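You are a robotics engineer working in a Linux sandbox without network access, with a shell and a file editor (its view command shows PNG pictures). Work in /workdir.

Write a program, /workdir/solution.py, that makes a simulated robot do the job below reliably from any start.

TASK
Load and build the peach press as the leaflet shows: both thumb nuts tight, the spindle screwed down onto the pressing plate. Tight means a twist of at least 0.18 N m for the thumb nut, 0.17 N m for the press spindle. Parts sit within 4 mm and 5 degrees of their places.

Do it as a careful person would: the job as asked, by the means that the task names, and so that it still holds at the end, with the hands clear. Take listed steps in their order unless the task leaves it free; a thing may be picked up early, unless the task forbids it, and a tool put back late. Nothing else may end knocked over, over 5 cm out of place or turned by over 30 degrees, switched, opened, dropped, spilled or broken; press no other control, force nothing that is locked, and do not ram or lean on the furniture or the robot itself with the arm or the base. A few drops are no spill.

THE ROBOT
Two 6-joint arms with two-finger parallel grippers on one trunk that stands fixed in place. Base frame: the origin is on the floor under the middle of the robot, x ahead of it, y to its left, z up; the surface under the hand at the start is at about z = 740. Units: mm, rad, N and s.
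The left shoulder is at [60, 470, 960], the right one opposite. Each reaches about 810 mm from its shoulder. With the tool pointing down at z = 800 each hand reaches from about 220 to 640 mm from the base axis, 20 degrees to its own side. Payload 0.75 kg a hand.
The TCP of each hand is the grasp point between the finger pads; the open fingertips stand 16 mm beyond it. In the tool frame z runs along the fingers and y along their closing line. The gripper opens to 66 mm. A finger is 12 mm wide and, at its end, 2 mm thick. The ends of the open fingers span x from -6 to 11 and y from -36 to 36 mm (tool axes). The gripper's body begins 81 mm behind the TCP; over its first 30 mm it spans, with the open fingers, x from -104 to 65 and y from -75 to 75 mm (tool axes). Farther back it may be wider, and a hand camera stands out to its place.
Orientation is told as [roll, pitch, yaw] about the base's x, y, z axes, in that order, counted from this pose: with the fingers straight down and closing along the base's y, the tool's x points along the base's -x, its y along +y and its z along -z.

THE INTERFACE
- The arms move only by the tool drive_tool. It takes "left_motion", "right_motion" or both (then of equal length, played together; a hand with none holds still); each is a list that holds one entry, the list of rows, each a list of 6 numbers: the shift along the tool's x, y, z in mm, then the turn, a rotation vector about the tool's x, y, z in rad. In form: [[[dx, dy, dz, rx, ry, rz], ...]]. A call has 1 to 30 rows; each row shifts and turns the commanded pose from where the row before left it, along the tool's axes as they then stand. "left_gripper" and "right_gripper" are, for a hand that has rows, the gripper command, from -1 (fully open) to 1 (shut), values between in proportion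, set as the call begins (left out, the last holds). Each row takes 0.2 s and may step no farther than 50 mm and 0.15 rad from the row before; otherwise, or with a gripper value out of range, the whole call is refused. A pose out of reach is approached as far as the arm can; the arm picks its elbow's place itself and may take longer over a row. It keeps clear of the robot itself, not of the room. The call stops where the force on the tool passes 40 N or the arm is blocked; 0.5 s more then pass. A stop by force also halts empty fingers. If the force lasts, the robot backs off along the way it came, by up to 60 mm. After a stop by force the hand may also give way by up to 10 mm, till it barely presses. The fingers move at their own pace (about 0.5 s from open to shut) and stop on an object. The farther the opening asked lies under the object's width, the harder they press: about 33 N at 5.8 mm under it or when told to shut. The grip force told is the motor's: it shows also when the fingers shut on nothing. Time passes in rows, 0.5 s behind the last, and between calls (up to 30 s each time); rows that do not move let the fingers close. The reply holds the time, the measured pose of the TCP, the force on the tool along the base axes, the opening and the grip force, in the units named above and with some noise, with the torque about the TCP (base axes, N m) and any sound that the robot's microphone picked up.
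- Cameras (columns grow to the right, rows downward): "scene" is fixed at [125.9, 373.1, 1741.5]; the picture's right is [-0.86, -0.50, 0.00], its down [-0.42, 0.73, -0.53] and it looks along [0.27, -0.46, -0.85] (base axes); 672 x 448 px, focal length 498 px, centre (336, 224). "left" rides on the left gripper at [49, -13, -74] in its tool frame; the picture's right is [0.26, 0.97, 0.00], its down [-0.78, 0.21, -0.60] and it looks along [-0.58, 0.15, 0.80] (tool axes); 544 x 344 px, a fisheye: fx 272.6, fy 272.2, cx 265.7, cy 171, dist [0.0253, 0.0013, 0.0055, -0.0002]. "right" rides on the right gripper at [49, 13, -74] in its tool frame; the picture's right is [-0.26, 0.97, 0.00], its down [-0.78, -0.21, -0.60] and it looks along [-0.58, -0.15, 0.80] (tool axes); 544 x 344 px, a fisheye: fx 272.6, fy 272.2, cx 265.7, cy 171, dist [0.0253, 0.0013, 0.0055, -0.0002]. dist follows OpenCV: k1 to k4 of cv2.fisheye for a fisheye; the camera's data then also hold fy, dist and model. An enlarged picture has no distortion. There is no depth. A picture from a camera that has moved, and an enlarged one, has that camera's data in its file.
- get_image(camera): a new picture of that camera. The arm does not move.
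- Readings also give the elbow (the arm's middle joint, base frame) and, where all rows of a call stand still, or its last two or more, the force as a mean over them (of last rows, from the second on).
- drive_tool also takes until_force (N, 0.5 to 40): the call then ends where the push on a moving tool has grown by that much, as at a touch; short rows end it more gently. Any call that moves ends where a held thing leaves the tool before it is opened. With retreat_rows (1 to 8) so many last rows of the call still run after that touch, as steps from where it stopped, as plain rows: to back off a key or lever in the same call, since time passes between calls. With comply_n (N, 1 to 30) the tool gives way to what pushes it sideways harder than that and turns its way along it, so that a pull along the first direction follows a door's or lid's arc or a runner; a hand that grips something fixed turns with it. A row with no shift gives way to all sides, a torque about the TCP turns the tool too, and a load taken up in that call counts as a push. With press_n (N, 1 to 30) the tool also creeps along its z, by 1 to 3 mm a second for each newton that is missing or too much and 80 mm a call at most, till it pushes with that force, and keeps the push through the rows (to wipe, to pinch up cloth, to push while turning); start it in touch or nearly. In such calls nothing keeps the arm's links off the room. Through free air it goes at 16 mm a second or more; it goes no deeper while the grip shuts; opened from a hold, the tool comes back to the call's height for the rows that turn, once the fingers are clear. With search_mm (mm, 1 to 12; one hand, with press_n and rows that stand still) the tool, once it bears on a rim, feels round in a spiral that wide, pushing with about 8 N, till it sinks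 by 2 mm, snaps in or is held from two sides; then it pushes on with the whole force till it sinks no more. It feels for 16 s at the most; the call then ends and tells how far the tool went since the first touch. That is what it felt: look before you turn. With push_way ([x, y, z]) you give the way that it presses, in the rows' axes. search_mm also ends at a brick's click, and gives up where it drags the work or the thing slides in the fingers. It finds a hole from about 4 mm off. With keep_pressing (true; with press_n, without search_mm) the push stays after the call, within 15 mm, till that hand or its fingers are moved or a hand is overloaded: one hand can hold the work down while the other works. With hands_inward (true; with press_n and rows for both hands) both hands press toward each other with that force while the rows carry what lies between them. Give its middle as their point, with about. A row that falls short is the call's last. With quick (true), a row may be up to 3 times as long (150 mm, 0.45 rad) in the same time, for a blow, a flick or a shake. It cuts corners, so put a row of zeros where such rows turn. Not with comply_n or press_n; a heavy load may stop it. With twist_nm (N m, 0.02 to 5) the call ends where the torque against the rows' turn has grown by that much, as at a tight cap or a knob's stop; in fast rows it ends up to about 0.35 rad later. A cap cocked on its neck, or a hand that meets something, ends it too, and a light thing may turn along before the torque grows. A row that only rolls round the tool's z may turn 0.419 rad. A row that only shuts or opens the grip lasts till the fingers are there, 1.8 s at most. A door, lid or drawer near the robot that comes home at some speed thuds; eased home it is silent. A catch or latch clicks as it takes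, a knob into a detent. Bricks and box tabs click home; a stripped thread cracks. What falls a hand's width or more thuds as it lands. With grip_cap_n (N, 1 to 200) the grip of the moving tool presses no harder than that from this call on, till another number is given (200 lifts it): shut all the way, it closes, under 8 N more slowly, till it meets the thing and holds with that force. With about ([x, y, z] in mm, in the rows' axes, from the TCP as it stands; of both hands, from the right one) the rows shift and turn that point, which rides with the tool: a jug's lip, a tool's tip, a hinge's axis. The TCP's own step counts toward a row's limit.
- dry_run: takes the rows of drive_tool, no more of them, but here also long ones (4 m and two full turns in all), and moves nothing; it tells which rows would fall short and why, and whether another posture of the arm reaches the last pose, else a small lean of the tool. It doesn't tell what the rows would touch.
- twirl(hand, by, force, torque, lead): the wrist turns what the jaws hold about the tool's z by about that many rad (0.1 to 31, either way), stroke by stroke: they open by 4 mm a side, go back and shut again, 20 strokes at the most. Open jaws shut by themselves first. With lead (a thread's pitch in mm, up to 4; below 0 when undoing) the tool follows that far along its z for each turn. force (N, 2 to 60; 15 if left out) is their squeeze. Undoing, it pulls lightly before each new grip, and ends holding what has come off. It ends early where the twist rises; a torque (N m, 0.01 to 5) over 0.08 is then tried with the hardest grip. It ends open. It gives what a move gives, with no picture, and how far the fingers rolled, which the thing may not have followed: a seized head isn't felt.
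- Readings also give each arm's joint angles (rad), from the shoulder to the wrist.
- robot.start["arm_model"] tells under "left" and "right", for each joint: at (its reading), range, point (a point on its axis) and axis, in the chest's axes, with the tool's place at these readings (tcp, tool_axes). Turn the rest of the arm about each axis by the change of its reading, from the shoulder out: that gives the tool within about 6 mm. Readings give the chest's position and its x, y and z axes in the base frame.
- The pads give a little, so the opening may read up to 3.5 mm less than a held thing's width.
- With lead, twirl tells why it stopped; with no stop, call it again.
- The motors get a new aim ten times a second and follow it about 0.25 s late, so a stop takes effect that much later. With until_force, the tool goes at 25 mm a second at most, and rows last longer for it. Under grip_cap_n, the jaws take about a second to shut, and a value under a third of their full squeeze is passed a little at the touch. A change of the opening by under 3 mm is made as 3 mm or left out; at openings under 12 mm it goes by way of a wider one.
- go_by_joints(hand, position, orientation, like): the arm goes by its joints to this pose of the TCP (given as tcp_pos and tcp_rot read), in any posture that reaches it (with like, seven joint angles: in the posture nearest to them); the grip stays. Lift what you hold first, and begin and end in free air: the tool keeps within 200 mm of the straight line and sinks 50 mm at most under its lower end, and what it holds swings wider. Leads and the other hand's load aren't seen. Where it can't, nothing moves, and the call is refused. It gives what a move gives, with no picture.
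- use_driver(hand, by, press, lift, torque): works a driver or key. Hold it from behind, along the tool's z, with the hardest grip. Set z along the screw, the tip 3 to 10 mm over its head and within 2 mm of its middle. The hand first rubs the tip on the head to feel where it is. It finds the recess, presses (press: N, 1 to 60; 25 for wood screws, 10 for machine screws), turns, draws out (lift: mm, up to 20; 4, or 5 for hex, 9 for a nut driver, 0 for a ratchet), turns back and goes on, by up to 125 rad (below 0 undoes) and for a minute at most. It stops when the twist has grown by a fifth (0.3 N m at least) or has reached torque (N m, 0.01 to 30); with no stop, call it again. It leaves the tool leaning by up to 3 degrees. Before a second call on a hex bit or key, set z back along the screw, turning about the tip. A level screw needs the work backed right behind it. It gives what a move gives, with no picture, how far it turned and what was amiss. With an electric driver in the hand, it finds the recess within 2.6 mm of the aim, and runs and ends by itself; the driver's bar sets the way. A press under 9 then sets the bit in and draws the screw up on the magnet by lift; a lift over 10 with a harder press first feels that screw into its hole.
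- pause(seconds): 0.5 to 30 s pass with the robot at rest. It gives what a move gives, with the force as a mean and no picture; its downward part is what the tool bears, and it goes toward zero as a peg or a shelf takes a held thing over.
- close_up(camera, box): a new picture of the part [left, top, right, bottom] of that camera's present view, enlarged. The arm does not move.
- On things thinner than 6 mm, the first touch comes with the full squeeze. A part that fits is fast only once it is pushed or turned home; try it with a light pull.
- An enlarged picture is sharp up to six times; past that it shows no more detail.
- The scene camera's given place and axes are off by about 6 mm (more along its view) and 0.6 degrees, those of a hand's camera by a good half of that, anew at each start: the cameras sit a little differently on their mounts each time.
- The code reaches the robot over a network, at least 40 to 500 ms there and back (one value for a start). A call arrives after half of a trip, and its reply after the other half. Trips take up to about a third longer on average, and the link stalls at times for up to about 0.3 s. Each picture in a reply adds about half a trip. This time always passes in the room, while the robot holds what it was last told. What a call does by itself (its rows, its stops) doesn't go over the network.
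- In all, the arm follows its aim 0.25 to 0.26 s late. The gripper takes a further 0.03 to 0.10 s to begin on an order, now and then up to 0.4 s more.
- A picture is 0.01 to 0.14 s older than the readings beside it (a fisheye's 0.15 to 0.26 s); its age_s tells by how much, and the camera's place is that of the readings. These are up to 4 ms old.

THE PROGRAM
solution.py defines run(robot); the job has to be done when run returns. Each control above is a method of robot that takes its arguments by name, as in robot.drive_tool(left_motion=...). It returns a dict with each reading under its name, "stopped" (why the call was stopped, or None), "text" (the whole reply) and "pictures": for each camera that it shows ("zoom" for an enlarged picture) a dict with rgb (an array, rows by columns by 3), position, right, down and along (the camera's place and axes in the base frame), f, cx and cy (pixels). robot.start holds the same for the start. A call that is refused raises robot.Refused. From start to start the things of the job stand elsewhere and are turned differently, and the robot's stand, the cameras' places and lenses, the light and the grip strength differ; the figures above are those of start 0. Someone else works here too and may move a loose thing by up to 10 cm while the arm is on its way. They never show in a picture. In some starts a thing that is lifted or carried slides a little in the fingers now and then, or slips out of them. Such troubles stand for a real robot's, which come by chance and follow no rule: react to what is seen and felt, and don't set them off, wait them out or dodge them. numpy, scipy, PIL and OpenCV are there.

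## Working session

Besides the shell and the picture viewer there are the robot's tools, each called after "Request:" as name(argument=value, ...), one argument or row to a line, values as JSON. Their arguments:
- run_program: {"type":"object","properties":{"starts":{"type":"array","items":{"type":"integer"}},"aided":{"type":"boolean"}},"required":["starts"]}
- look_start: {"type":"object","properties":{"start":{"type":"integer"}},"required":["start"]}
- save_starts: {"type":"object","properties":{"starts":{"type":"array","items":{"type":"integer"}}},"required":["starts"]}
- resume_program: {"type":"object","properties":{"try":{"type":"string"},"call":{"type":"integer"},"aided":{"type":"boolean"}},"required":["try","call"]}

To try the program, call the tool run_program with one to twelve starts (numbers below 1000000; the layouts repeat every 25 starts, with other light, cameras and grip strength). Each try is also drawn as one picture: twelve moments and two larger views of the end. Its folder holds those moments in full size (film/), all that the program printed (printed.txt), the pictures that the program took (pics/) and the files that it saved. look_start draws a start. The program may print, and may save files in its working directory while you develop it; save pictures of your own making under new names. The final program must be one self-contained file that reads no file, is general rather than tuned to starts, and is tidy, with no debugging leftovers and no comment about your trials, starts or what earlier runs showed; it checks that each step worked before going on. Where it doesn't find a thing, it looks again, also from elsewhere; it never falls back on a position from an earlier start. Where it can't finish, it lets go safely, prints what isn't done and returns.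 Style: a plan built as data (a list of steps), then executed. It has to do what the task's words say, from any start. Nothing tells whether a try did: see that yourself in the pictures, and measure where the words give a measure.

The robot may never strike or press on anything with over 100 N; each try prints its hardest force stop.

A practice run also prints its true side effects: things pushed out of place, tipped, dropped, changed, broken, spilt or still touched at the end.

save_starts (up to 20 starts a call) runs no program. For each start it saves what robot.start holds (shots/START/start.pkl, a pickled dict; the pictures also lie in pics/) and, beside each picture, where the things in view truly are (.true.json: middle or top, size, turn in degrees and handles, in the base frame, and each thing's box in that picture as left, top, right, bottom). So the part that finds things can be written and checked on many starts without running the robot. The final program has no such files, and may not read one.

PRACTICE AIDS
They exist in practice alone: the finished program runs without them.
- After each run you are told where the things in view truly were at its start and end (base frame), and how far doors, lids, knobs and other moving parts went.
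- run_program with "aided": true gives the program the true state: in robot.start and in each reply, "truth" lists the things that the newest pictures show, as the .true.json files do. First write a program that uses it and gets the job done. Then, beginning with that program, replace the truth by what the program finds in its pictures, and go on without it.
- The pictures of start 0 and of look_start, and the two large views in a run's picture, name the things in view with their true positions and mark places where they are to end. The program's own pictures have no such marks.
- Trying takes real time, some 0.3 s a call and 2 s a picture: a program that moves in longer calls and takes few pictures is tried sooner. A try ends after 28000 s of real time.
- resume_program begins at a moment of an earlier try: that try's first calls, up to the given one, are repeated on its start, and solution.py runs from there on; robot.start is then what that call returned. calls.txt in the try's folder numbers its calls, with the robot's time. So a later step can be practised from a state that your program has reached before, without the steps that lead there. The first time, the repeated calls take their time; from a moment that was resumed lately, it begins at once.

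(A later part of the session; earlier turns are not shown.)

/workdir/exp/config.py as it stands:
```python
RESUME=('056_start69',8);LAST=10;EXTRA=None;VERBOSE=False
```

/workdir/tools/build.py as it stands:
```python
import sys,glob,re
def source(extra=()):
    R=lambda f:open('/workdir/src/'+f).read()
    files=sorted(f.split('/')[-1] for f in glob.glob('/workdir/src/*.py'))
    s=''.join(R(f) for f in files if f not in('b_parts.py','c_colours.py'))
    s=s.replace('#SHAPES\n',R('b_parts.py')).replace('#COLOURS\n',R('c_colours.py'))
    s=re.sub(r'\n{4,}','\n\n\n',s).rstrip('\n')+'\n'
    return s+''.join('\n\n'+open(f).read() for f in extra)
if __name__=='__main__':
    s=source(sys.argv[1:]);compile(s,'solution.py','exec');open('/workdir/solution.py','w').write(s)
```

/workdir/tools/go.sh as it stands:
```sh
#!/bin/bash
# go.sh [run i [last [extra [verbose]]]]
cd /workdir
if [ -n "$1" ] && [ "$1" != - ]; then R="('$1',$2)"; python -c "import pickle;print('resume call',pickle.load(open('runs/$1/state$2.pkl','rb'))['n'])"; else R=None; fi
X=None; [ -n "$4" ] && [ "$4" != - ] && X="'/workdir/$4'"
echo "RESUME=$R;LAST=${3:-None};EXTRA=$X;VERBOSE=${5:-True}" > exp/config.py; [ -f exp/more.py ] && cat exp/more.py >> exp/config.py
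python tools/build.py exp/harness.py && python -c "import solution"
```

```bash
cd /workdir && cat exp/harness.py; cat exp/more.py 2>/dev/null; cat tmp/t58.py
```

```text
# ---- development harness
import pickle,os,time,traceback,sys
np.set_printoptions(precision=1,suppress=True,linewidth=200)
exec(open('/workdir/exp/config.py').read())
class Spy:
    def __init__(s,r,n0=0): s.r=r;s.n=n0;s.start=r.start;s.Refused=r.Refused;s.truth=[];s.t=0;s.last=None
    def __getattr__(s,k):
        f=getattr(s.r,k)
        def g(**a):
            s.n+=1;r=f(**a);s.t=r.get('t',s.t);s.last=r
            sd=next((x for x in('left','right') if x+'_motion' in a or a.get('hand')==x),None)
            if sd and sd+'_tcp_pos' in r:
                fr=sys._getframe(1);nm=[]
                while fr and len(nm)<5:
                    if fr.f_code.co_name not in('drive','<genexpr>') and fr.f_code.co_name not in nm:nm.append(fr.f_code.co_name)
                    fr=fr.f_back
                with open('trace.txt','a') as ff:builtins.print(s.n,f'{s.t:.0f}',sd[0],'<'.join(nm[:3]),len(a[sd+'_motion'][0]) if sd+'_motion' in a else 'J',np.round(r[sd+'_tcp_pos'],1).tolist(),np.round(np.array(r[sd+'_joint angles'])[[0,1,3,4,5,6]],2).tolist(),'F',np.round(r[sd+'_ft_force']).astype(int).tolist(),'o',r[sd+'_opening'],'STOP' if r.get('stopped') else '',file=ff)
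            if k=='close_up':
                t=r.get('truth');s.truth=(t['things'] if isinstance(t,dict) else t) or []
            if r.get('stopped') or any('out of reach' in x for x in r) or k in('twirl',) or 'sound' in r['text'].lower() or 'heard' in r['text'].lower():
                log('!!',k,[l for l in r['text'].split('\n') if not l.startswith(('left_','right_','chest','t:','left joints','right joints'))])
            return r
        return g
Arm.force=property(lambda s:np.array(SPY.last.get(s.side+'_ft_force',[0,0,0])))
SPY=None;T0=time.time();JOB=None;FITS=[]
import builtins
def log(*a):
    with open('log.txt','a') as f:builtins.print(f'[{SPY.n} {SPY.t:.0f}s {time.time()-T0:.0f}]',*a,file=f)
def print(*a):log('>>',*a)
def shape_name(sh): return next((k for k,v in globals().items() if k.isupper() and isinstance(v,Shape) and v.solids is sh.solids),'PRESS')
_fit=fit
def fit(view,shape,guess,spread,others=(),pivot=None):
    r=_fit(view,shape,guess,spread,others,pivot);who=sys._getframe(1).f_code.co_name
    who=sys._getframe(2).f_code.co_name if who in('refit','fit_held') else who
    if who in('find','<listcomp>','calibrate'):return r
    n=shape_name(shape);d=step_of(invert(guess)@r.pose);m=carry(r.pose,shape.middle[None])[0]
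    tr=min(SPY.truth,key=lambda t:length(np.array(t['centre'])-m),default=None)
    log(f'  {who} {n} e{r.edges:.2f} p{r.paint:.2f} s{r.share:.2f} moved',d[:3],d[3:]/DEG,('truth '+str(m-tr['centre'])) if tr and length(m-tr['centre'])<30 else '')
    if not hasattr(view,'im'):view.im=view.rgb.copy();view.n=SPY.n
    k=Sketch(view,shape,r.pose,others)
    for u,w in k.pixels(r.pose,k.edges[:,0]):
        if abs(u)<2000 and abs(w)<2000:cv2.circle(view.im,(int(u*16),int(w*16)),14,(0,255,255) if n in('PRESS','BASE') else (255,0,255),-1,cv2.LINE_AA,4)
    cv2.imwrite(f'ov{view.n:04d}.jpg',view.im[...,::-1])
    FITS.append(dict(n=SPY.n,who=who,name=n,guess=guess,spread=spread,pose=r.pose,cam=view.pose,tool=view.tool,side=view.arm.side,opening=view.opening,f=view.focal,c=view.centre,mount=view.arm.mount,colour=view.arm.table_colour,png=cv2.imencode('.png',view.rgb)[1],others=[(shape_name(o.shape),o.pose) for o in others],seated={t.name:p for t,p in JOB.press.seated.items()}))
    return r
_settle=Arm.settle
def settle(self,goal,riding=np.eye(4),*a,**k):
    n=SPY.n;ok=_settle(self,goal,riding,*a,**k);now=self.tool()@riding
    if VERBOSE:log('    settle',ok,SPY.n-n,now[:3,3]-goal[:3,3],step_of(now@invert(goal))[3:]/DEG,'F',self.force)
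    return ok
Arm.settle=settle
_survey=Scout.survey;VIEWS=[]
def survey(self,st):
    v=_survey(self,st);VIEWS.extend(dict(side=x.arm.side,joints=x.joints,f=x.focal,c=x.centre,png=cv2.imencode('.png',x.rgb)[1]) for x in v);return v
Scout.survey=survey
_grip=Arm.grip
def grip(self,opening,*a,**k):
    _grip(self,opening,*a,**k)
    if opening==0:log('  grip',self.side,self.opening,SPY.last[self.side+'_grasp_force'],'tilt',round((np.pi-lean(self.tool()))/DEG),'q',np.round(self.joints,2).tolist())
Arm.grip=grip
_look=Arm.look
def look(self,*a):
    n=SPY.n;v=_look(self,*a)
    if JOB.press.seated:watch('look')
    return v
Arm.look=look
_straight=Arm.straight
def straight(self,goal,*a,**k):
    ok=_straight(self,goal,*a,**k)
    if sys._getframe(1).f_code.co_name=='pull':log('    pull',ok,self.tool()[:3,3],goal[:3,3],'F',self.force,self.opening)
    return ok
Arm.straight=straight
WATCH=globals().get('WATCH',False);KNOWN={}
def watch(tag,pic=False):
    if pic:
        t=SPY.get_image(camera='scene').get('truth');t=(t['things'] if isinstance(t,dict) else t) or []
    else:t=SPY.truth
    out=[]
    for x in t:
        if x['name'] in('leaflet','thumb nut','press spindle') or length(np.array(x['centre'][:2])-JOB.base.pose[:2,3])>12:continue
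        k=x['name'].split()[-2 if 'plate' in x['name'] else -1]+(str(int(x['centre'][2]>783)) if 'ring' in x['name'] else '');v=(*map(int,x['centre']),int(x['yaw']),x['tilt'])
        if KNOWN.get(k)!=v:out.append(f'{k}{v}'.replace(' ',''))
        KNOWN[k]=v
    if out:log('  ~',tag,*out)
_stroke=Screwing.stroke
def stroke(self):
    watch('before',WATCH);t=_stroke(self);log('  stroke',t,'left',round(self.left_to_go(),1),self.arm.force);watch('after',WATCH);return t
Screwing.stroke=stroke
_tighten=Screwing.tighten
def tighten(self):
    n=SPY.n;TW.clear();t=_tighten(self);log('  tighten',round(t,2),SPY.n-n,'left',round(self.left_to_go(),1),' '.join(f'{100*a:.0f}/{100*(b-TW[0][1]):.0f}' for a,b in TW));return t
TW=[];_twist=Arm.twist
def twist(self):
    t=_twist(self);TW.append((t,self.joints[5]));return t
Arm.twist=twist
Screwing.tighten=tighten
def state(job,i):
    return dict(i=i,n=SPY.n,arms=[{k:v for k,v in a.__dict__.items() if k not in('robot','held','grips')}|{'held':a.held and a.held.name} for a in job.arms],poses={k:t.pose for k,t in job.named.items()},seated={t.name:p for t,p in job.press.seated.items()},room=(job.room.front,job.room.right,job.room.floor))
def restore(robot,S):
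    st=dict(robot.r.start);st['pictures']={a['side']:a['lens'] for a in S['arms']}
    for a in S['arms']:
        for k,v in(('_tcp_pos',[400,0,1000]),('_tcp_rot',[0,0,0]),('_opening',66),('_ft_force',[0]*3),('_ft_torque',[0]*3),('_joint angles',[0]*7)):st.setdefault(a['side']+k,v)
    robot.start=st;job=Job(robot)
    for a,d in zip(job.arms,S['arms']):a.__dict__.update(d);a.held=d['held'] and job.named[d['held']]
    for k,p in S['poses'].items():job.named[k].pose=p
    for k,p in S['seated'].items():job.named[k].pose=job.base.pose@p;job.press.add(job.named[k])
    job.room.front,job.room.right,job.room.floor=S['room'];return job
def run(robot):
    global SPY,JOB
    SPY=Spy(robot);first=0
    if RESUME:
        S=pickle.load(open(f'/workdir/runs/{RESUME[0]}/state{RESUME[1]}.pkl','rb'));SPY.n=S['n'];job=restore(SPY,S);first=S['i']+(S['i']>8 and RESUME[0]<'057')
    else:job=Job(SPY)
    JOB=job
    try:
        for i,(title,action,details) in list(enumerate(PLAN))[first:LAST]:
            log('==',i,title);action(job,**details);pickle.dump(state(job,i+1),open(f'state{i+1}.pkl','wb'))
            if i==0:
                pickle.dump(VIEWS,open('survey.pkl','wb'));log('found','; '.join(f'{k} {t.middle.round().astype(int).tolist()}' for k,t in job.named.items()),job.room.front,job.room.right)
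        log('== end')
        if EXTRA:exec(open(EXTRA).read(),dict(globals(),job=job,robot=SPY))
    except Exception as e:pickle.dump(state(job,-1),open('state99.pkl','wb'));log(''.join(l+'\n' for l in traceback.format_exc().split('\n') if 'File' in l or l[:1]!=' ')[-600:]);builtins.print('FAILED',i,repr(e)[:150])
    pickle.dump(FITS,open('fits.pkl','wb'));pickle.dump(VIEWS,open('survey.pkl','wb'))
exec(open('/workdir/tools/dev.py').read())
for i,name,z,e in((3,'drain plate',PAN_FLOOR,7),(5,'divider plate',PAN_FLOOR+24,0)):
    job=job_at('056_start58',i);h=job.hands;th=job.named[name];print(name,th.middle,job.base.pose[:2,3],heading(job.base.pose[:3,0])/DEG,job.room.front)
    seat=Seat(th,z,entry=e);g=GRIPS[th.shape]
    put=h.put_costs(th,job.press.mouth(seat),e)+g.sight_costs;print('put',put);pk=h.pick_costs(th).min(1);print('pick',pk)
    import lib
    for sp in (0.09,0.05,0.0):
        print(sp,h.costs(th,shift(z=g.drop)@job.press.mouth(seat),g,g.release,e+HOVER,spare=sp).min(1)[0])
    c,spot,p=h.best_spot(th,pk,put,());print(c,spot if spot is None else spot[:2,3])
    S=h.free_spots(th,());print(len(S))
    later=put+g.costs
    for s in S:
        if abs(s[1,3])<200:
            a=h.put_costs(th,shift(z=g.overhang)@s,0);t=h.costs(th,s,g,g.opening,25).min(1)
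            print(s[:2,3].round(),round((pk+a).min(),1),round((later+t).min(),1),end=' | ')
    print()
```

```bash
cd /workdir && grep -n "POKE" src/*.py; sed -n 420,667p src/h_builder.py | head -130; cat runs/057_start69/log.txt | tail -40 | cut -c1-170
```

```text
src/g_grips.py:81:POKE = Grips([(shift(z=12.5) @ pointing(0, tilt * DEG, flip) @ shift(-2.5, 0, -16), tilt / 5)
src/g_grips.py:83:POKE_PLAY = 1.8
src/h_builder.py:260:        arm.settle(shift(*way + POKE_PLAY * unit(way)) @ tool, across=0.6, tries=6)
src/i_job.py:174:        if not np.isfinite(self.hands.pick_costs(ring, POKE)).any():
src/i_job.py:176:        arm, poke = self.hands.approach(ring, POKE, np.zeros((len(self.arms), 1)))
        self.base.shape = Shape(BASE.solids + [Placed(thing.shape, pose) for thing, pose in self.seated.items()],
                                paints=BASE.paints, symmetry=BASE.symmetry)


# ---------------------------------------------------------------- bringing the base within reach

PULL_HEIGHT = 50.0
TRAILS = np.array([170.0, 250.0, 400.0])    # a pulled base swings round behind its post like a trailer this long


def pulled(pose, post, targets, trail, stages=9):
    """The poses that the base goes through while a post is pulled straight to each target."""
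    start = carry(pose, np.array([[post, 0, 0]]))[0, :2]
    ways = (targets - start)[:, None] * np.linspace(0, 1, stages)[:, None]
    yaw = heading(pose[:3, 0])
    aside = wrap(yaw + np.pi * (post < 0) - heading(ways[:, -1:]))
    yaws = yaw - aside + 2 * np.arctan(np.tan(aside / 2) * np.exp(-length(ways) / trail))
    return shift(*np.moveaxis(start + ways, -1, 0), TABLE) @ turn('z', yaws) @ shift(-post)


class Hauler:
    """Pulls the base by a post to where the arms can work on it."""

    def __init__(self, hands, base):
        self.hands, self.room, self.arms, self.base = hands, hands.room, hands.arms, base

    def awkwardness(self, poses):
        """How badly the base would stand: the nuts and spindle need an upright hand, the parts an arm on their side."""
        shoulders = np.array([arm.shoulder[:2] for arm in self.arms])
        screws = carry(poses, spots((*POSTS, 0), [0], 0))[..., None, :2]
        far = length(screws - shoulders)
        cost = (np.maximum(far.min(-1) - 515, 0) / 32) ** 2 + 30 * np.maximum(far.min(-1) - 560, 0).clip(0, 100) ** 0.5
        cost = cost.sum(-1)
        for thing in self.room.others():
            if thing.shape in GRIPS:
                fetch, screwed = length(thing.middle[:2] - shoulders), thing.shape is NUT
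                put = far[..., :2, :].max(-2) + 110 if screwed else far[..., 2, :]
                stretch = np.maximum(np.maximum(put, fetch * (fetch > 690)) - 610, 0)
                direct = (stretch / 110) ** 2 + 9 * (put > 675) + 9 * (fetch > 720)
                cost = cost + np.minimum(direct.min(-1), 2.5)
        corners = carry(poses, spots((-100, 100), (-65, 65), 0))
        return cost + np.maximum(self.room.front + 12 - corners[..., 0].min(-1), 0)

    def in_the_way(self, thing, poses):
        """Whether the base would come too close to a thing on each of these ways."""
        points = carry(thing.pose, thing.shape.creases[::len(thing.shape.creases) // 40, 0])

        def gap(frames):
            local = np.abs(carry(invert(frames), points[points[:, 2] < TABLE + 160]))
            return corner_distance(local[..., 0] - 100, local[..., 1] - 65).min(-1)

        needed = np.minimum(gap(self.base.pose) - 2 + 25 * np.linspace(0, 1, poses.shape[-3]), 14)
        return (gap(poses) < needed).any((0, -1))

    def pulls(self):
        """All pulls as (cost, post, target, things in the way), the cheapest first."""
        targets = np.array(grid(np.arange(180, 640, 18.0), np.arange(-380, 380, 18.0))).T
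        options = []
        for post in POSTS:
            poses = np.array([pulled(self.base.pose, post, targets, trail) for trail in TRAILS])
            ends = self.awkwardness(poses[:, :, -1])
            far = length(targets - carry(self.base.pose, np.array([[post, 0, 0]]))[0, :2])
            costs = (ends.max(0) + ends[1]) / 2 + length(poses[1, :, -1, :3, 3] - self.base.pose[:3, 3]) / 200
            costs += np.abs(wrap(heading(poses[0, :, -1, :3, 0]) - heading(poses[2, :, -1, :3, 0]))) * 2
            chosen = np.flatnonzero((costs < self.awkwardness(self.base.pose)) & (far > 12))
            hit = {thing: self.in_the_way(thing, poses[:, chosen]) for thing in self.room.others(self.base)}
            for number, index in enumerate(chosen):
                things = [thing for thing in hit if hit[thing][number]]
                if all(thing.shape in GRIPS for thing in things):
                    options.append((costs[index] + 1.5 * len(things), post, targets[index], things))
        return sorted(options, key=lambda option: option[0])

    def grip_for(self, post, target, left_out):
        """The arm and the tool pose that can hold the post all along the pull, with a finger behind it; or None."""
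        start = self.base.pose
        way = unit(target - carry(start, np.array([[post, 0, 0]]))[0, :2])
        stages = pulled(start, post, target[None] + 10 * way, TRAILS[1], 4)[0]
        places = carry(stages, np.array([[post, 0, PULL_HEIGHT - 8]]))[:, 0]
        turns = pointing(*grid(np.radians(range(0, 360, 10)), np.radians([34, 42, 52]), [0, np.pi])) @ shift(-2, 0, -2)
        square = np.abs(turns[:, :2, 1] @ way)
        costs = np.tile(np.where(square > 0.78, 40 * (1 - square), np.inf), (len(self.arms), 1))
        for self.base.pose, place in zip(stages, places):
            for side, arm in enumerate(self.arms):
                open_ways = np.isfinite(costs[side])
                costs[side, open_ways] += work_costs(self.room, arm, left_out, shift(*place) @ turns[open_ways], 44, 0)
        self.base.pose = start
        side, best = np.unravel_index(costs.argmin(), costs.shape)
        return (self.arms[side], turns[best]) if np.isfinite(costs.min()) else None

    def next_pull(self):
        """The best pull that an arm can make, or None if the base stands well enough."""
        now = self.awkwardness(self.base.pose)
        for cost, post, target, things in self.pulls()[:150:3]:
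            grip = cost < now - 1.5 and self.grip_for(post, target, things)
            if grip:
                return post, target, things, *grip
        return None

    def pull(self, post, target, arm, wrist):
        def holding():
            return shift(*carry(self.base.pose, np.array([[post, 0, PULL_HEIGHT]]))[0]) @ wrist

        self.room.make_way(arm)
        self.room.travel(arm, arm.solve(holding() @ shift(z=-STAND_OFF)))
        expected = holding()
        if not self.find_base(arm, 3) or length(holding()[:3, 3] - expected[:3, 3]) > 8:
            return
        arm.grip(44)
        arm.straight(holding() @ shift(z=-15), 10)
        arm.settle(holding(), across=1.5, upright=2.5, spin=3 * DEG, tries=5)
        arm.grip(0)
        if 11 < arm.opening < 19:
            start, sag = arm.tool(), arm.sag.copy()
            origin = reached = carry(self.base.pose, np.array([[post, 0, 0]]))[0, :2]
            for lead in (10, 14, 18, 22, 26, 30):
                if (target - reached) @ unit(target - origin) < 3 or arm.opening < 11:
                    break
                arm.straight(shift(*target - origin + lead * unit(target - reached)) @ start, 9)
                arm.sag, reached = sag.copy(), origin + (arm.tool() - start)[:2, 3]
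            arm.relax()
            self.base.pose = pulled(self.base.pose, post, reached[None], TRAILS[1])[0, -1]
        self.hands.let_go(arm, 44)
        self.hands.scout.search(self.base, lost=False)

    def find_base(self, arm, across):
        seen = fit(arm.look(extent(self.base, 10)), self.base.shape, self.base.pose, doubt(self.base.shape, across))
        if seen.edges > 0.5:
            self.base.pose = on_table(seen.pose)
        else:
            self.hands.scout.search(self.base)
[417 0s 417] == 8 upper ring in the middle
[421 598s 420]   ~ look base(348,114,811,-60,0) pan(348,114,765,-114,0) drain(348,115,760,122,0) sleeve(349,116,789,-133,0) ring1(350,119,793,83,0) divider(348,116,782,-6
[421 598s 421]   measure PRESS e0.73 p0.61 s0.54 moved [-0.7  0.1 -0.7] [0.7 0.3 0.2] truth [ 9.3 -4.4 -0.2]
[421 598s 421]   try_centring RING e0.94 p0.02 s0.94 moved [-0.2 -3.9 -0. ] [-0.  0.  0.] truth [ 8.4 -5.9 -0.8]
[422 601s 422]   grip left 0.0 26.0 tilt 0 q [-0.87, 0.51, 1.54, 0.02, 1.16, -0.64]
[432 613s 435]   grip left 0.0 26.1 tilt 1 q [-0.87, 0.58, 1.57, 0.01, 1.04, -0.63]
[436 618s 442]   ~ look ring1(348,117,793,83,0)
[436 618s 442]   measure PRESS e0.74 p0.59 s0.57 moved [ 0.  -0.2 -0.4] [ 0.6  0.3 -0.1] truth [ 9.4 -4.2  0.1]
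[436 618s 442]   try_centring RING e0.92 p0.04 s0.91 moved [ 1.3 -2.3 -0.1] [-0. -0.  0.] truth [ 7.6 -3.8  3.5]
[437 621s 444]   grip left 0.0 25.6 tilt 1 q [-0.87, 0.51, 1.53, 0.0, 1.16, -0.63]
[448 633s 452]   grip left 0.0 26.0 tilt 2 q [-0.86, 0.58, 1.57, 0.0, 1.04, -0.63]
[452 638s 458]   measure PRESS e0.75 p0.60 s0.56 moved [-0.1 -0.  -0.5] [0.6 0.3 0.1] truth [ 9.5 -4.3 -0.1]
[452 638s 458]   try_centring RING e0.91 p0.06 s0.93 moved [ 0.6 -1.7 -0.1] [-0. -0.  0.] truth [ 8.3 -4.7  3.3]
[452 638s 458] == 9 pressing plate into the sleeve
[456 646s 464]   recheck PRESSER e0.88 p0.98 s1.00 moved [-0.7  0.9  0.5] [-0.1  0.2  0. ] truth [10.4 -8.2  0. ]
[473 664s 475]   grip left 20.5 33.1 tilt 13 q [-0.38, 0.99, 0.85, -0.07, 1.16, -2.73]
[479 676s 486]   ~ look pressing(350,114,866,108,1)
[479 676s 487]   measure_load PRESSER e0.80 p1.00 s0.58 moved [0.4 0.2 0.7] [ 0.2 -0.3  0. ] truth [ 9.3 -5.9  0.1]
[479 676s 487]   measure_load PRESSER e0.79 p1.00 s0.57 moved [0.4 0.2 0.7] [ 0.3 -0.3  0. ] truth [ 9.3 -5.8  0.1]
[481 678s 490]   measure PRESS e0.68 p0.75 s0.35 moved [ 0.3 -0.3  0.7] [0.2 0.  0.1] truth [ 9.3 -4.4  1.2]
[499 695s 511]   ~ look sleeve(348,116,789,-133,0)
[499 695s 511]   measure_load PRESSER e0.86 p1.00 s0.48 moved [-0.1 -0.1 -0. ] [-0.3  0.2  0. ] truth [ 9.8 -5.8 -0.8]
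[499 695s 511]   measure_load PRESSER e0.87 p1.00 s0.48 moved [-0.1 -0.1 -0. ] [-0.3  0.2  0. ] truth [ 9.8 -5.8 -0.8]
[510 708s 525]   ~ look sleeve(349,115,789,-134,0) pressing(348,115,820,108,0)
[510 708s 526]   measure PRESS e0.76 p0.72 s0.49 moved [-0.7  0.5 -0.9] [ 0.6 -0.1 -0.2] truth [ 9.7 -5.2 -0.4]
[510 708s 526]   is_seated PRESSER e0.95 p0.69 s1.00 moved [ 0.7 -0.9  0. ] [-0.3  0.5  0. ] truth [ 8.9 -5.3 -1.3]
[510 708s 526] == end
```

```bash
cd /workdir && tools/go.sh 056_start64 9 12 - False && time python tmp/t58.py 2>&1 | cut -c1-400
```

```text
resume call 606
drain plate [600.35 317.   763.8 ] [394.88 -76.61] 137.51488793080307 268.0
put [[ inf  inf  inf  inf  inf  inf  inf  inf  inf  inf  inf  inf  inf  inf  inf  inf]
 [1.42 1.42  inf 1.42  inf  inf  inf  inf  inf  inf 1.38 1.38  inf 1.45 3.08  inf]]
pick [[0.7  0.7  0.7  0.75 0.98 0.98 1.32 1.29 1.98 1.87 3.67 3.67 3.68 3.73 3.95 3.95]
 [ inf  inf  inf  inf  inf  inf  inf  inf  inf  inf  inf  inf  inf  inf  inf  inf]]
0.09 [inf inf inf inf inf inf inf inf inf inf inf inf inf inf inf inf]
0.05 [inf inf inf inf inf inf inf inf inf inf inf inf inf inf inf inf]
0.0 [ inf  inf  inf 2.87  inf  inf  inf  inf  inf  inf  inf  inf  inf 2.84  inf  inf]
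10.523084095110512 [473.  33.]
117
[578. 138.] 1.9 inf | [648. 138.] 2.9 inf | [543. 138.] 1.5 inf | [508. 138.] 1.6 inf | [613. 103.] 2.5 inf | [578. 103.] 1.8 inf | [438. 173.] 1.5 inf | [648. 103.] 3.9 inf | [473. 138.] 1.5 inf | [543. 103.] 1.6 inf | [508. 103.] 1.4 inf | [438. 138.] 1.4 inf | [403. 173.] 1.4 inf | [473. 103.] 1.4 inf | [613.  68.] 2.6 inf | [578.  68.] 2.1 inf | [648.  68.] inf inf | [543.  68.] 1.8 inf | [508
divider plate [605.98 401.58 763.  ] [394.83 -75.63] 136.9321773655032 268.0
put [[ inf  inf  inf  inf  inf  inf  inf  inf  inf  inf  inf  inf  inf  inf]
 [1.06 1.06 1.58 1.08 2.18  inf  inf  inf  inf  inf 0.99 0.99 1.5  0.98]]
pick [[0.62 0.62 0.69 0.75 0.98 0.98 1.31 1.29 1.75 1.9  3.59 3.59 3.66 3.73]
 [ inf  inf  inf  inf  inf  inf  inf  inf  inf  inf  inf  inf  inf  inf]]
0.09 [inf inf inf inf inf inf inf inf inf inf inf inf inf inf]
0.05 [ inf  inf  inf  inf  inf  inf 2.73 2.42 2.04 1.94  inf  inf  inf 2.17]
0.0 [ inf  inf  inf 2.33  inf  inf 2.73 2.42 2.04 1.94  inf  inf  inf 2.17]
inf [438.  68.]
117
[578. 138.] 1.9 inf | [648. 138.] 2.9 inf | [543. 138.] 1.5 inf | [508. 138.] 1.5 inf | [438. 173.] 1.4 inf | [473. 138.] 1.4 inf | [613. 103.] 2.5 inf | [578. 103.] 1.8 inf | [648. 103.] 3.7 inf | [543. 103.] 1.6 inf | [403. 173.] 1.4 inf | [438. 138.] 1.3 inf | [508. 103.] 1.4 inf | [473. 103.] 1.4 inf | [368. 173.] 1.3 inf | [403. 138.] 1.3 inf | [613.  68.] 2.6 inf | [578.  68.] 2.1 inf | [648
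real	0m14.971s
user	0m16.:00s
sys	0m0.330s
```

```bash
cd /workdir && sed -i 's/^POKE_PLAY = 1.8/POKE_PLAY = 2.8/' src/g_grips.py && sed -n 76,86p src/g_grips.py && tools/go.sh 056_start64 9 12 - False; ls runs/056_start64 | head -20; grep -m1 "" runs/056_start64/calls.txt
```

```text
    (BAR, Grips([way for x in (30, -30) for way in odd_pinches((x, 0, 8), 6, [140, 160, 180], 90)], 16, 32, 28)),
    (NUT, Grips(odd_pinches((0, 0, 11.2), 7, [118, 132]) + odd_pinches((0, 0, 11), 3.3, [145, 163, 180]), 30, 46, 40)),
    (SPINDLE, Grips(odd_pinches((0, 0, 68), 4, [135, 150]), 48, 60, 58)),
]
# The shut fingertips in the hole of a ring, where they have some play.
POKE = Grips([(shift(z=12.5) @ pointing(0, tilt * DEG, flip) @ shift(-2.5, 0, -16), tilt / 5)
              for tilt in (0, 10) for flip in (0, np.pi)], width=0, opening=0, release=0)
POKE_PLAY = 2.8
HOLES = {BAR: spots((0, *POSTS), [0], 16), NUT: spots([0], [0], 17)}


resume call 606
calls.txt
film
film.png
fits.pkl
log.txt
ov0093.jpg
ov0117.jpg
ov0139.jpg
ov0142.jpg
ov0150.jpg
ov0155.jpg
ov0161.jpg
ov0179.jpg
ov0182.jpg
ov0195.jpg
ov0203.jpg
ov0210.jpg
ov0228.jpg
ov0231.jpg
ov0240.jpg
1 0.9 s go_by_joints
```

Request:
resume_program(
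  try="056_start64",
  call=606,
  aided=true,
)

```text
start 64: the program ran to its end; ended at 1606 s after 451 calls; force stops 0; side effects: none; picture: runs/058_start64/film.png
truly, at the start (base frame, mm): press base middle [551.0, -25.0, 811.0], turned -112.0 degrees; juice pan middle [346.0, 168.0, 753.0], turned 134.0 degrees; drain plate middle [532.0, 307.0, 764.0], turned -93.0 degrees; press sleeve middle [335.0, 333.0, 773.0], turned -101.0 degrees; peach ring middle [337.0, -272.0, 752.0], turned -90.0 degrees; divider plate middle [536.0, 392.0, 762.0], turned -93.0 degrees; peach ring middle [337.0, -348.0, 752.0], turned -90.0 degrees; pressing plate middle [528.0, 223.0, 779.0], turned -93.0 degrees; cross bar middle [435.0, -370.0, 748.0], turned -77.0 degrees; thumb nut middle [322.0, -453.0, 748.0], turned -42.0 degrees; thumb nut middle [253.0, -322.0, 748.0], turned -33.0 degrees; press spindle middle [624.0, -290.0, 771.0], turned 117.0 degrees; fruit dish middle [337.0, -310.0, 744.0], turned -90.0 degrees; spindle rest middle [612.0, -332.0, 760.0], turned -93.0 degrees; plate board middle [532.0, 307.0, 750.0], turned -93.0 degrees
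truly, at the end (base frame, mm): press base middle [374.0, -57.0, 811.0], turned -41.0 degrees; juice pan middle [374.0, -58.0, 765.0], turned -140.0 degrees; press sleeve middle [372.0, -58.0, 789.0], turned -60.0 degrees; peach ring middle [373.0, -61.0, 793.0], turned -22.0 degrees; peach ring middle [373.0, -58.0, 772.0], turned -177.0 degrees; pressing plate middle [373.0, -60.0, 820.0], turned -15.0 degrees; cross bar middle [374.0, -56.0, 863.0], turned -42.0 degrees; thumb nut middle [315.0, -5.0, 879.0], turned 83.0 degrees; thumb nut middle [253.0, -322.0, 748.0], turned -33.0 degrees; press spindle middle [624.0, -290.0, 771.0], turned 117.0 degrees; fruit dish middle [337.0, -310.0, 744.0], turned -90.0 degrees; spindle rest middle [612.0, -332.0, 760.0], turned -93.0 degrees; plate board middle [532.0, 307.0, 750.0], turned -93.0 degrees
solution.py:601: RuntimeWarning: Mean of empty slice.
  self.edges, self.share = edges[seen], seen.mean()
  ret = ret.dtype.type(ret / rcount)
```

```bash
cd /workdir && cat runs/058_start64/log.txt | cut -c1-190 | head -70; sed -n 590,606p solution.py
```

```text
[606 0s 624] == 10 cross bar onto the studs
[612 974s 633]   ~ look base(374,-57,811,-41,0) pan(375,-58,765,-140,0) drain(374,-58,760,93,0) sleeve(373,-58,789,-59,0) ring1(374,-60,793,-22,0) divider(374,-57,782,16,0) ring0(374,-58,772
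[612 974s 634]   recheck BAR e0.91 p1.00 s0.86 moved [-2.  -1.4  0. ] [ 0.  -0.1 -0.3] truth [ 4.6 -6.1  0. ]
[625 990s 643]   grip right 29.8 21.0 tilt 0 q [0.21, 0.51, 1.95, 0.13, 0.69, 1.55]
[630 1003s 656]   ~ look bar(373,-62,907,140,0)
[630 1003s 656]   measure_load BAR e0.91 p1.00 s0.60 moved [-0.3  0.8  0. ] [0.2 0.2 0.1] truth [ 4.1 -3.2 -1.3]
[630 1003s 656]   measure_load BAR e0.92 p1.00 s0.60 moved [-0.4  0.8 -0. ] [0.4 0.2 0.1] truth [ 4.1 -3.2 -1.4]
[632 1005s 659]   ~ look bar(373,-61,907,140,0)
[632 1005s 659]   measure PRESS e0.74 p0.61 s0.20 moved [-0.3  1.3 -1. ] [-0.1 -0.   0.2] truth [ 4.1 -6.4 -0.5]
[635 1010s 665]   onto_peg STUDS e0.69 p1.00 s0.52 moved [-0.5  0.5  0.1] [-0.  -0.2  0. ] 
[650 1028s 707] >> cross bar: it does not go down, trying again
[651 1031s 715] !! drive_tool ['stopped in row 8 (right hand): the held thing left the tool; the commanded pose is now the measured one']
[651 1031s 715] >> cross bar: the cross bar slipped out of the fingers
[653 1033s 716] >> cross bar: looking for it again
[659 1041s 720]   ~ look divider(374,-58,782,16,0) bar(374,-57,863,139,0)
[659 1041s 721]   find_caught BAR e0.43 p0.88 s1.00 moved [  4.6  -0.6 -16.3] [  7.6 -10.8  -2.1] truth [ 4.2 -9.5 27.5]
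[659 1041s 721]   find_caught BAR e0.64 p0.88 s0.97 moved [ -2.    1.3 -19.1] [ 4.   6.2 -0.2] truth [ 2.5 -5.  10.8]
[659 1041s 721]   find_caught BAR e0.87 p1.00 s0.94 moved [  0.1   3.2 -16.8] [ 0.3  0.3 -1.4] truth [ 5.  -4.  -0.9]
[659 1041s 722]   find_caught BAR e0.88 p1.00 s0.94 moved [ 0.   3.  -3.1] [ 0.3  0.2 -1.4] truth [ 5.  -3.9 -1.2]
[662 1045s 725]   examine BAR e0.86 p1.00 s0.94 moved [ 0.3 -1.9  3.6] [ 0.4 -0.4 -2.9] truth [ 4.7 -3.7 -1.1]
[662 1045s 726]   examine BAR e0.16 p0.53 s1.00 moved [ 1.6  0.7 -0.9] [-2.1  7.  -3.3] 
[662 1045s 726]   examine BAR e0.55 p1.00 s0.99 moved [-1.  -0.3  7.6] [-6.4 -2.8  1. ] truth [-0.1 -9.8  2.9]
[662 1045s 726]   examine BAR e0.04 p0.44 s1.00 moved [-1.6 -1.6 -1.7] [-8.2 16.3  1.8] 
[662 1045s 726]   examine BAR e0.81 p1.00 s0.94 moved [0.5 5.6 1.6] [-14.5   3.2   2.2] truth [ 2.1 -5.8 -5.2]
[662 1045s 727]   examine BAR e0.13 p0.51 s1.00 moved [-2.7  2.2 -1.1] [-0.7  3.2  9.9] 
[662 1045s 727]   examine BAR e0.46 p0.92 s0.92 moved [-2.  -2.3  5.9] [-4.7 -0.9  3.2] truth [  4.2   1.6 -10.6]
[662 1045s 727]   examine BAR e0.14 p0.68 s0.98 moved [-2.8  6.7  0.9] [7.2 1.2 0.7] truth [ -1.8 -29.2  -5.5]
[662 1045s 728]   examine BAR e0.86 p1.00 s0.94 moved [-0.5 -0.   0.1] [-0.1  0.1  0. ] truth [ 4.7 -3.6 -1. ]
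[666 1055s 734]   recheck BAR e0.85 p1.00 s0.81 moved [-0.1 -2.2 -5.3] [-0.3  0.4 -0.1] truth [ 4.9 -3.2 -1.1]
[678 1068s 746]   grip right 29.8 21.0 tilt 0 q [0.87, 0.64, 1.23, 0.12, 1.29, -1.54]
[683 1074s 768]   ~ look ring0(374,-59,772,-177,0) bar(373,-59,890,140,1)
[683 1074s 768]   measure_load BAR e0.83 p1.00 s0.60 moved [-0.3  0.1 -2.9] [-0.5  0.3  0.6] truth [ 5.8 -5.6  1.9]
[683 1074s 768]   measure_load BAR e0.89 p1.00 s0.62 moved [ 1.8 -0.2 -5.6] [-1.  -0.9  0.3] truth [ 4.5 -4.4 -0.8]
[685 1076s 777]   ~ look bar(373,-60,890,140,1)
[685 1076s 778]   measure PRESS e0.69 p0.70 s0.23 moved [-0.  -0.2 -0.6] [-0.3  0.1  0. ] truth [ 4.  -6.3 -0.1]
[688 1081s 794]   onto_peg STUDS e0.70 p1.00 s0.52 moved [ 0.5 -0.3 -0.3] [0.1 0.  0. ] 
[712 1108s 905]   ~ look pan(374,-58,765,-140,0) sleeve(373,-58,789,-60,0) ring1(373,-60,793,-22,0) divider(373,-58,782,16,0) ring0(373,-58,772,-177,0) pressing(373,-59,820,-14,0) bar(386,-7
[712 1108s 905]   measure_load BAR e0.17 p1.00 s0.58 moved [-1.3 -0.2 -0.6] [-0.2  1.5 -0.8] truth [-12.3   9.1  -6.7]
[712 1108s 905]   measure_load BAR e0.71 p1.00 s0.58 moved [-25.    0.1   5.2] [ 1.1 24.7  1.1] truth [ 3.5 -4.1 -1.5]
[712 1108s 905] >> cross bar: it does not go down, trying again
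[718 1124s 944]   ~ look ring1(373,-61,793,-22,0) pressing(373,-60,820,-15,0)
[718 1124s 945]   measure_load BAR e0.21 p1.00 s0.54 moved [-1.3  0.4  0.5] [0.3 1.7 1.9] truth [ 5.7 -5.8 -6.7]
[718 1124s 945]   measure_load BAR e0.33 p1.00 s0.52 moved [-1.9  1.6  7.4] [ 1.  23.2  1. ] truth [ 8.3 -6.4 -0.6]
[718 1124s 945]   measure_load BAR e0.00 p0.00 s0.00 moved [0. 0. 0.] [-0.  0.  0.] truth [ 6.2 -6.7 -7.3]
[718 1124s 945] >> cross bar: the cross bar cannot be made out in the fingers
[723 1135s 957]   measure_load BAR e0.22 p1.00 s0.63 moved [-1.3  0.2 -0.5] [-0.1  1.1 -1.8] truth [ 4.8 -2.9 -2.2]
[723 1135s 957]   measure_load BAR e0.88 p1.00 s0.62 moved [-5.2  0.3  1.8] [ 0.9 15.6 -1.4] truth [ 4.8 -4.8 -0.3]
[734 1150s 971]   recheck BAR e0.91 p1.00 s0.75 moved [-0.3  1.5 -1.6] [ 1.1 -0.3 -0. ] truth [ 5.3 -4.7 -0.7]
[735 1152s 972] >> cross bar: looking for it again
[739 1158s 977]   find_caught BAR e0.93 p1.00 s0.98 moved [ 0.5  1.  -0.9] [ 1.1 -0.   0.1] truth [ 4.3 -5.  -0.9]
[739 1158s 977]   find_caught BAR e0.92 p1.00 s0.98 moved [ 0.5  1.  13. ] [ 1.1 -0.   0.1] truth [ 4.3 -5.  -1. ]
[739 1158s 977]   find_caught BAR e0.81 p1.00 s0.98 moved [ 1.6  0.3 23.3] [ 1.1 -1.8  0.5] truth [ 5.  -4.2 -4.7]
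[739 1158s 977]   find_caught BAR e0.43 p1.00 s1.00 moved [ 3.4 -4.9 -3.8] [ 3.2 -1.4  0.3] 
[742 1161s 980]   examine BAR e0.92 p1.00 s1.00 moved [ 1.5 -1.5 -0.8] [ 0.4  0.  -0.8] truth [ 4.4 -5.  -0.8]
[742 1161s 981]   examine BAR e0.03 p0.37 s0.85 moved [-1.5 -1.9  1.1] [ 2.1 -4.2 -5. ] 
[742 1161s 981]   examine BAR e0.61 p1.00 s1.00 moved [ 1.4 -4.2  3.3] [-6.  -0.7  0.4] truth [-3.5 -5.2  3.6]
[742 1161s 981]   examine BAR e0.10 p0.40 s1.00 moved [ 3.1 -3.9 -4.9] [ 0.4 -4.1  4.1] 
[742 1161s 981]   examine BAR e0.24 p1.00 s1.00 moved [-0.5  3.1 -2.5] [6.5 3.8 7.2] truth [ 5.4 -6.4  4.8]
[742 1161s 981]   examine BAR e0.06 p0.38 s1.00 moved [0.9 0.5 1.6] [-2.2 -0.6  1.1] 
[742 1161s 981]   examine BAR e0.91 p1.00 s1.00 moved [0.7 1.9 2.2] [0.8 1.4 0.4] truth [ 4.7 -5.5 -2.1]
[742 1161s 982]   examine BAR e0.12 p0.36 s0.97 moved [ 0.2 -0.7  0.5] [ 4.   5.6 17.6] 
[742 1161s 982]   examine BAR e0.92 p1.00 s1.00 moved [ 0.1 -0.3  0. ] [-0.7  0.  -0. ] truth [ 4.4 -4.9 -0.9]
[748 1171s 989]   recheck BAR e0.88 p1.00 s0.84 moved [ 0.3 -0.7 -0.5] [ 0.2  0.  -0.1] truth [ 4.9 -4.8 -0.5]
[761 1187s 999]   grip right 29.8 21.5 tilt 14 q [0.45, 0.91, 1.15, 0.38, 0.99, -1.22]
[767 1199s 1011]   ~ look bar(371,-59,912,-40,0)
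[767 1199s 1011]   measure_load BAR e0.85 p1.00 s0.60 moved [ 0.  -0.2 -0.3] [ 0.9 -0.5 -0. ] truth [ 4.2 -3.9 -1. ]
[767 1199s 1011]   measure_load BAR e0.85 p1.00 s0.60 moved [ 0.  -0.2 -0.3] [ 1.1 -0.5 -0. ] truth [ 4.2 -3.9 -1. ]
[769 1201s 1014]   ~ look bar(371,-58,912,-40,0)
[769 1201s 1014]   measure PRESS e0.77 p0.50 s0.24 moved [1.7 0.4 1.1] [-0.9 -0.5 -0.3] truth [ 2.4 -6.5  1.6]
[772 1206s 1020]   onto_peg STUDS e0.44 p1.00 s0.51 moved [-1.3  4.8 -0.2] [-0.2 -0.2  0. ] 
        local_eye = carry(invert(pose), eye[None])[0]

        def shown(points):
            world = carry(pose, points)
            seen = view.sample(view.free, view.project(carry(self.from_base, world)))
            for other in others:
                seen &= ~other.hides(world, eye)
            return seen

        edges = shape.outline(local_eye)
        seen = shown(edges[:, 0])
        self.edges, self.share = edges[seen], seen.mean()
        self.spots = [(name, marks[shown(marks)]) for name, marks in shape.paints.items()]

    def pixels(self, poses, points):
        return self.view.project(carry(self.from_base @ poses, points))
```

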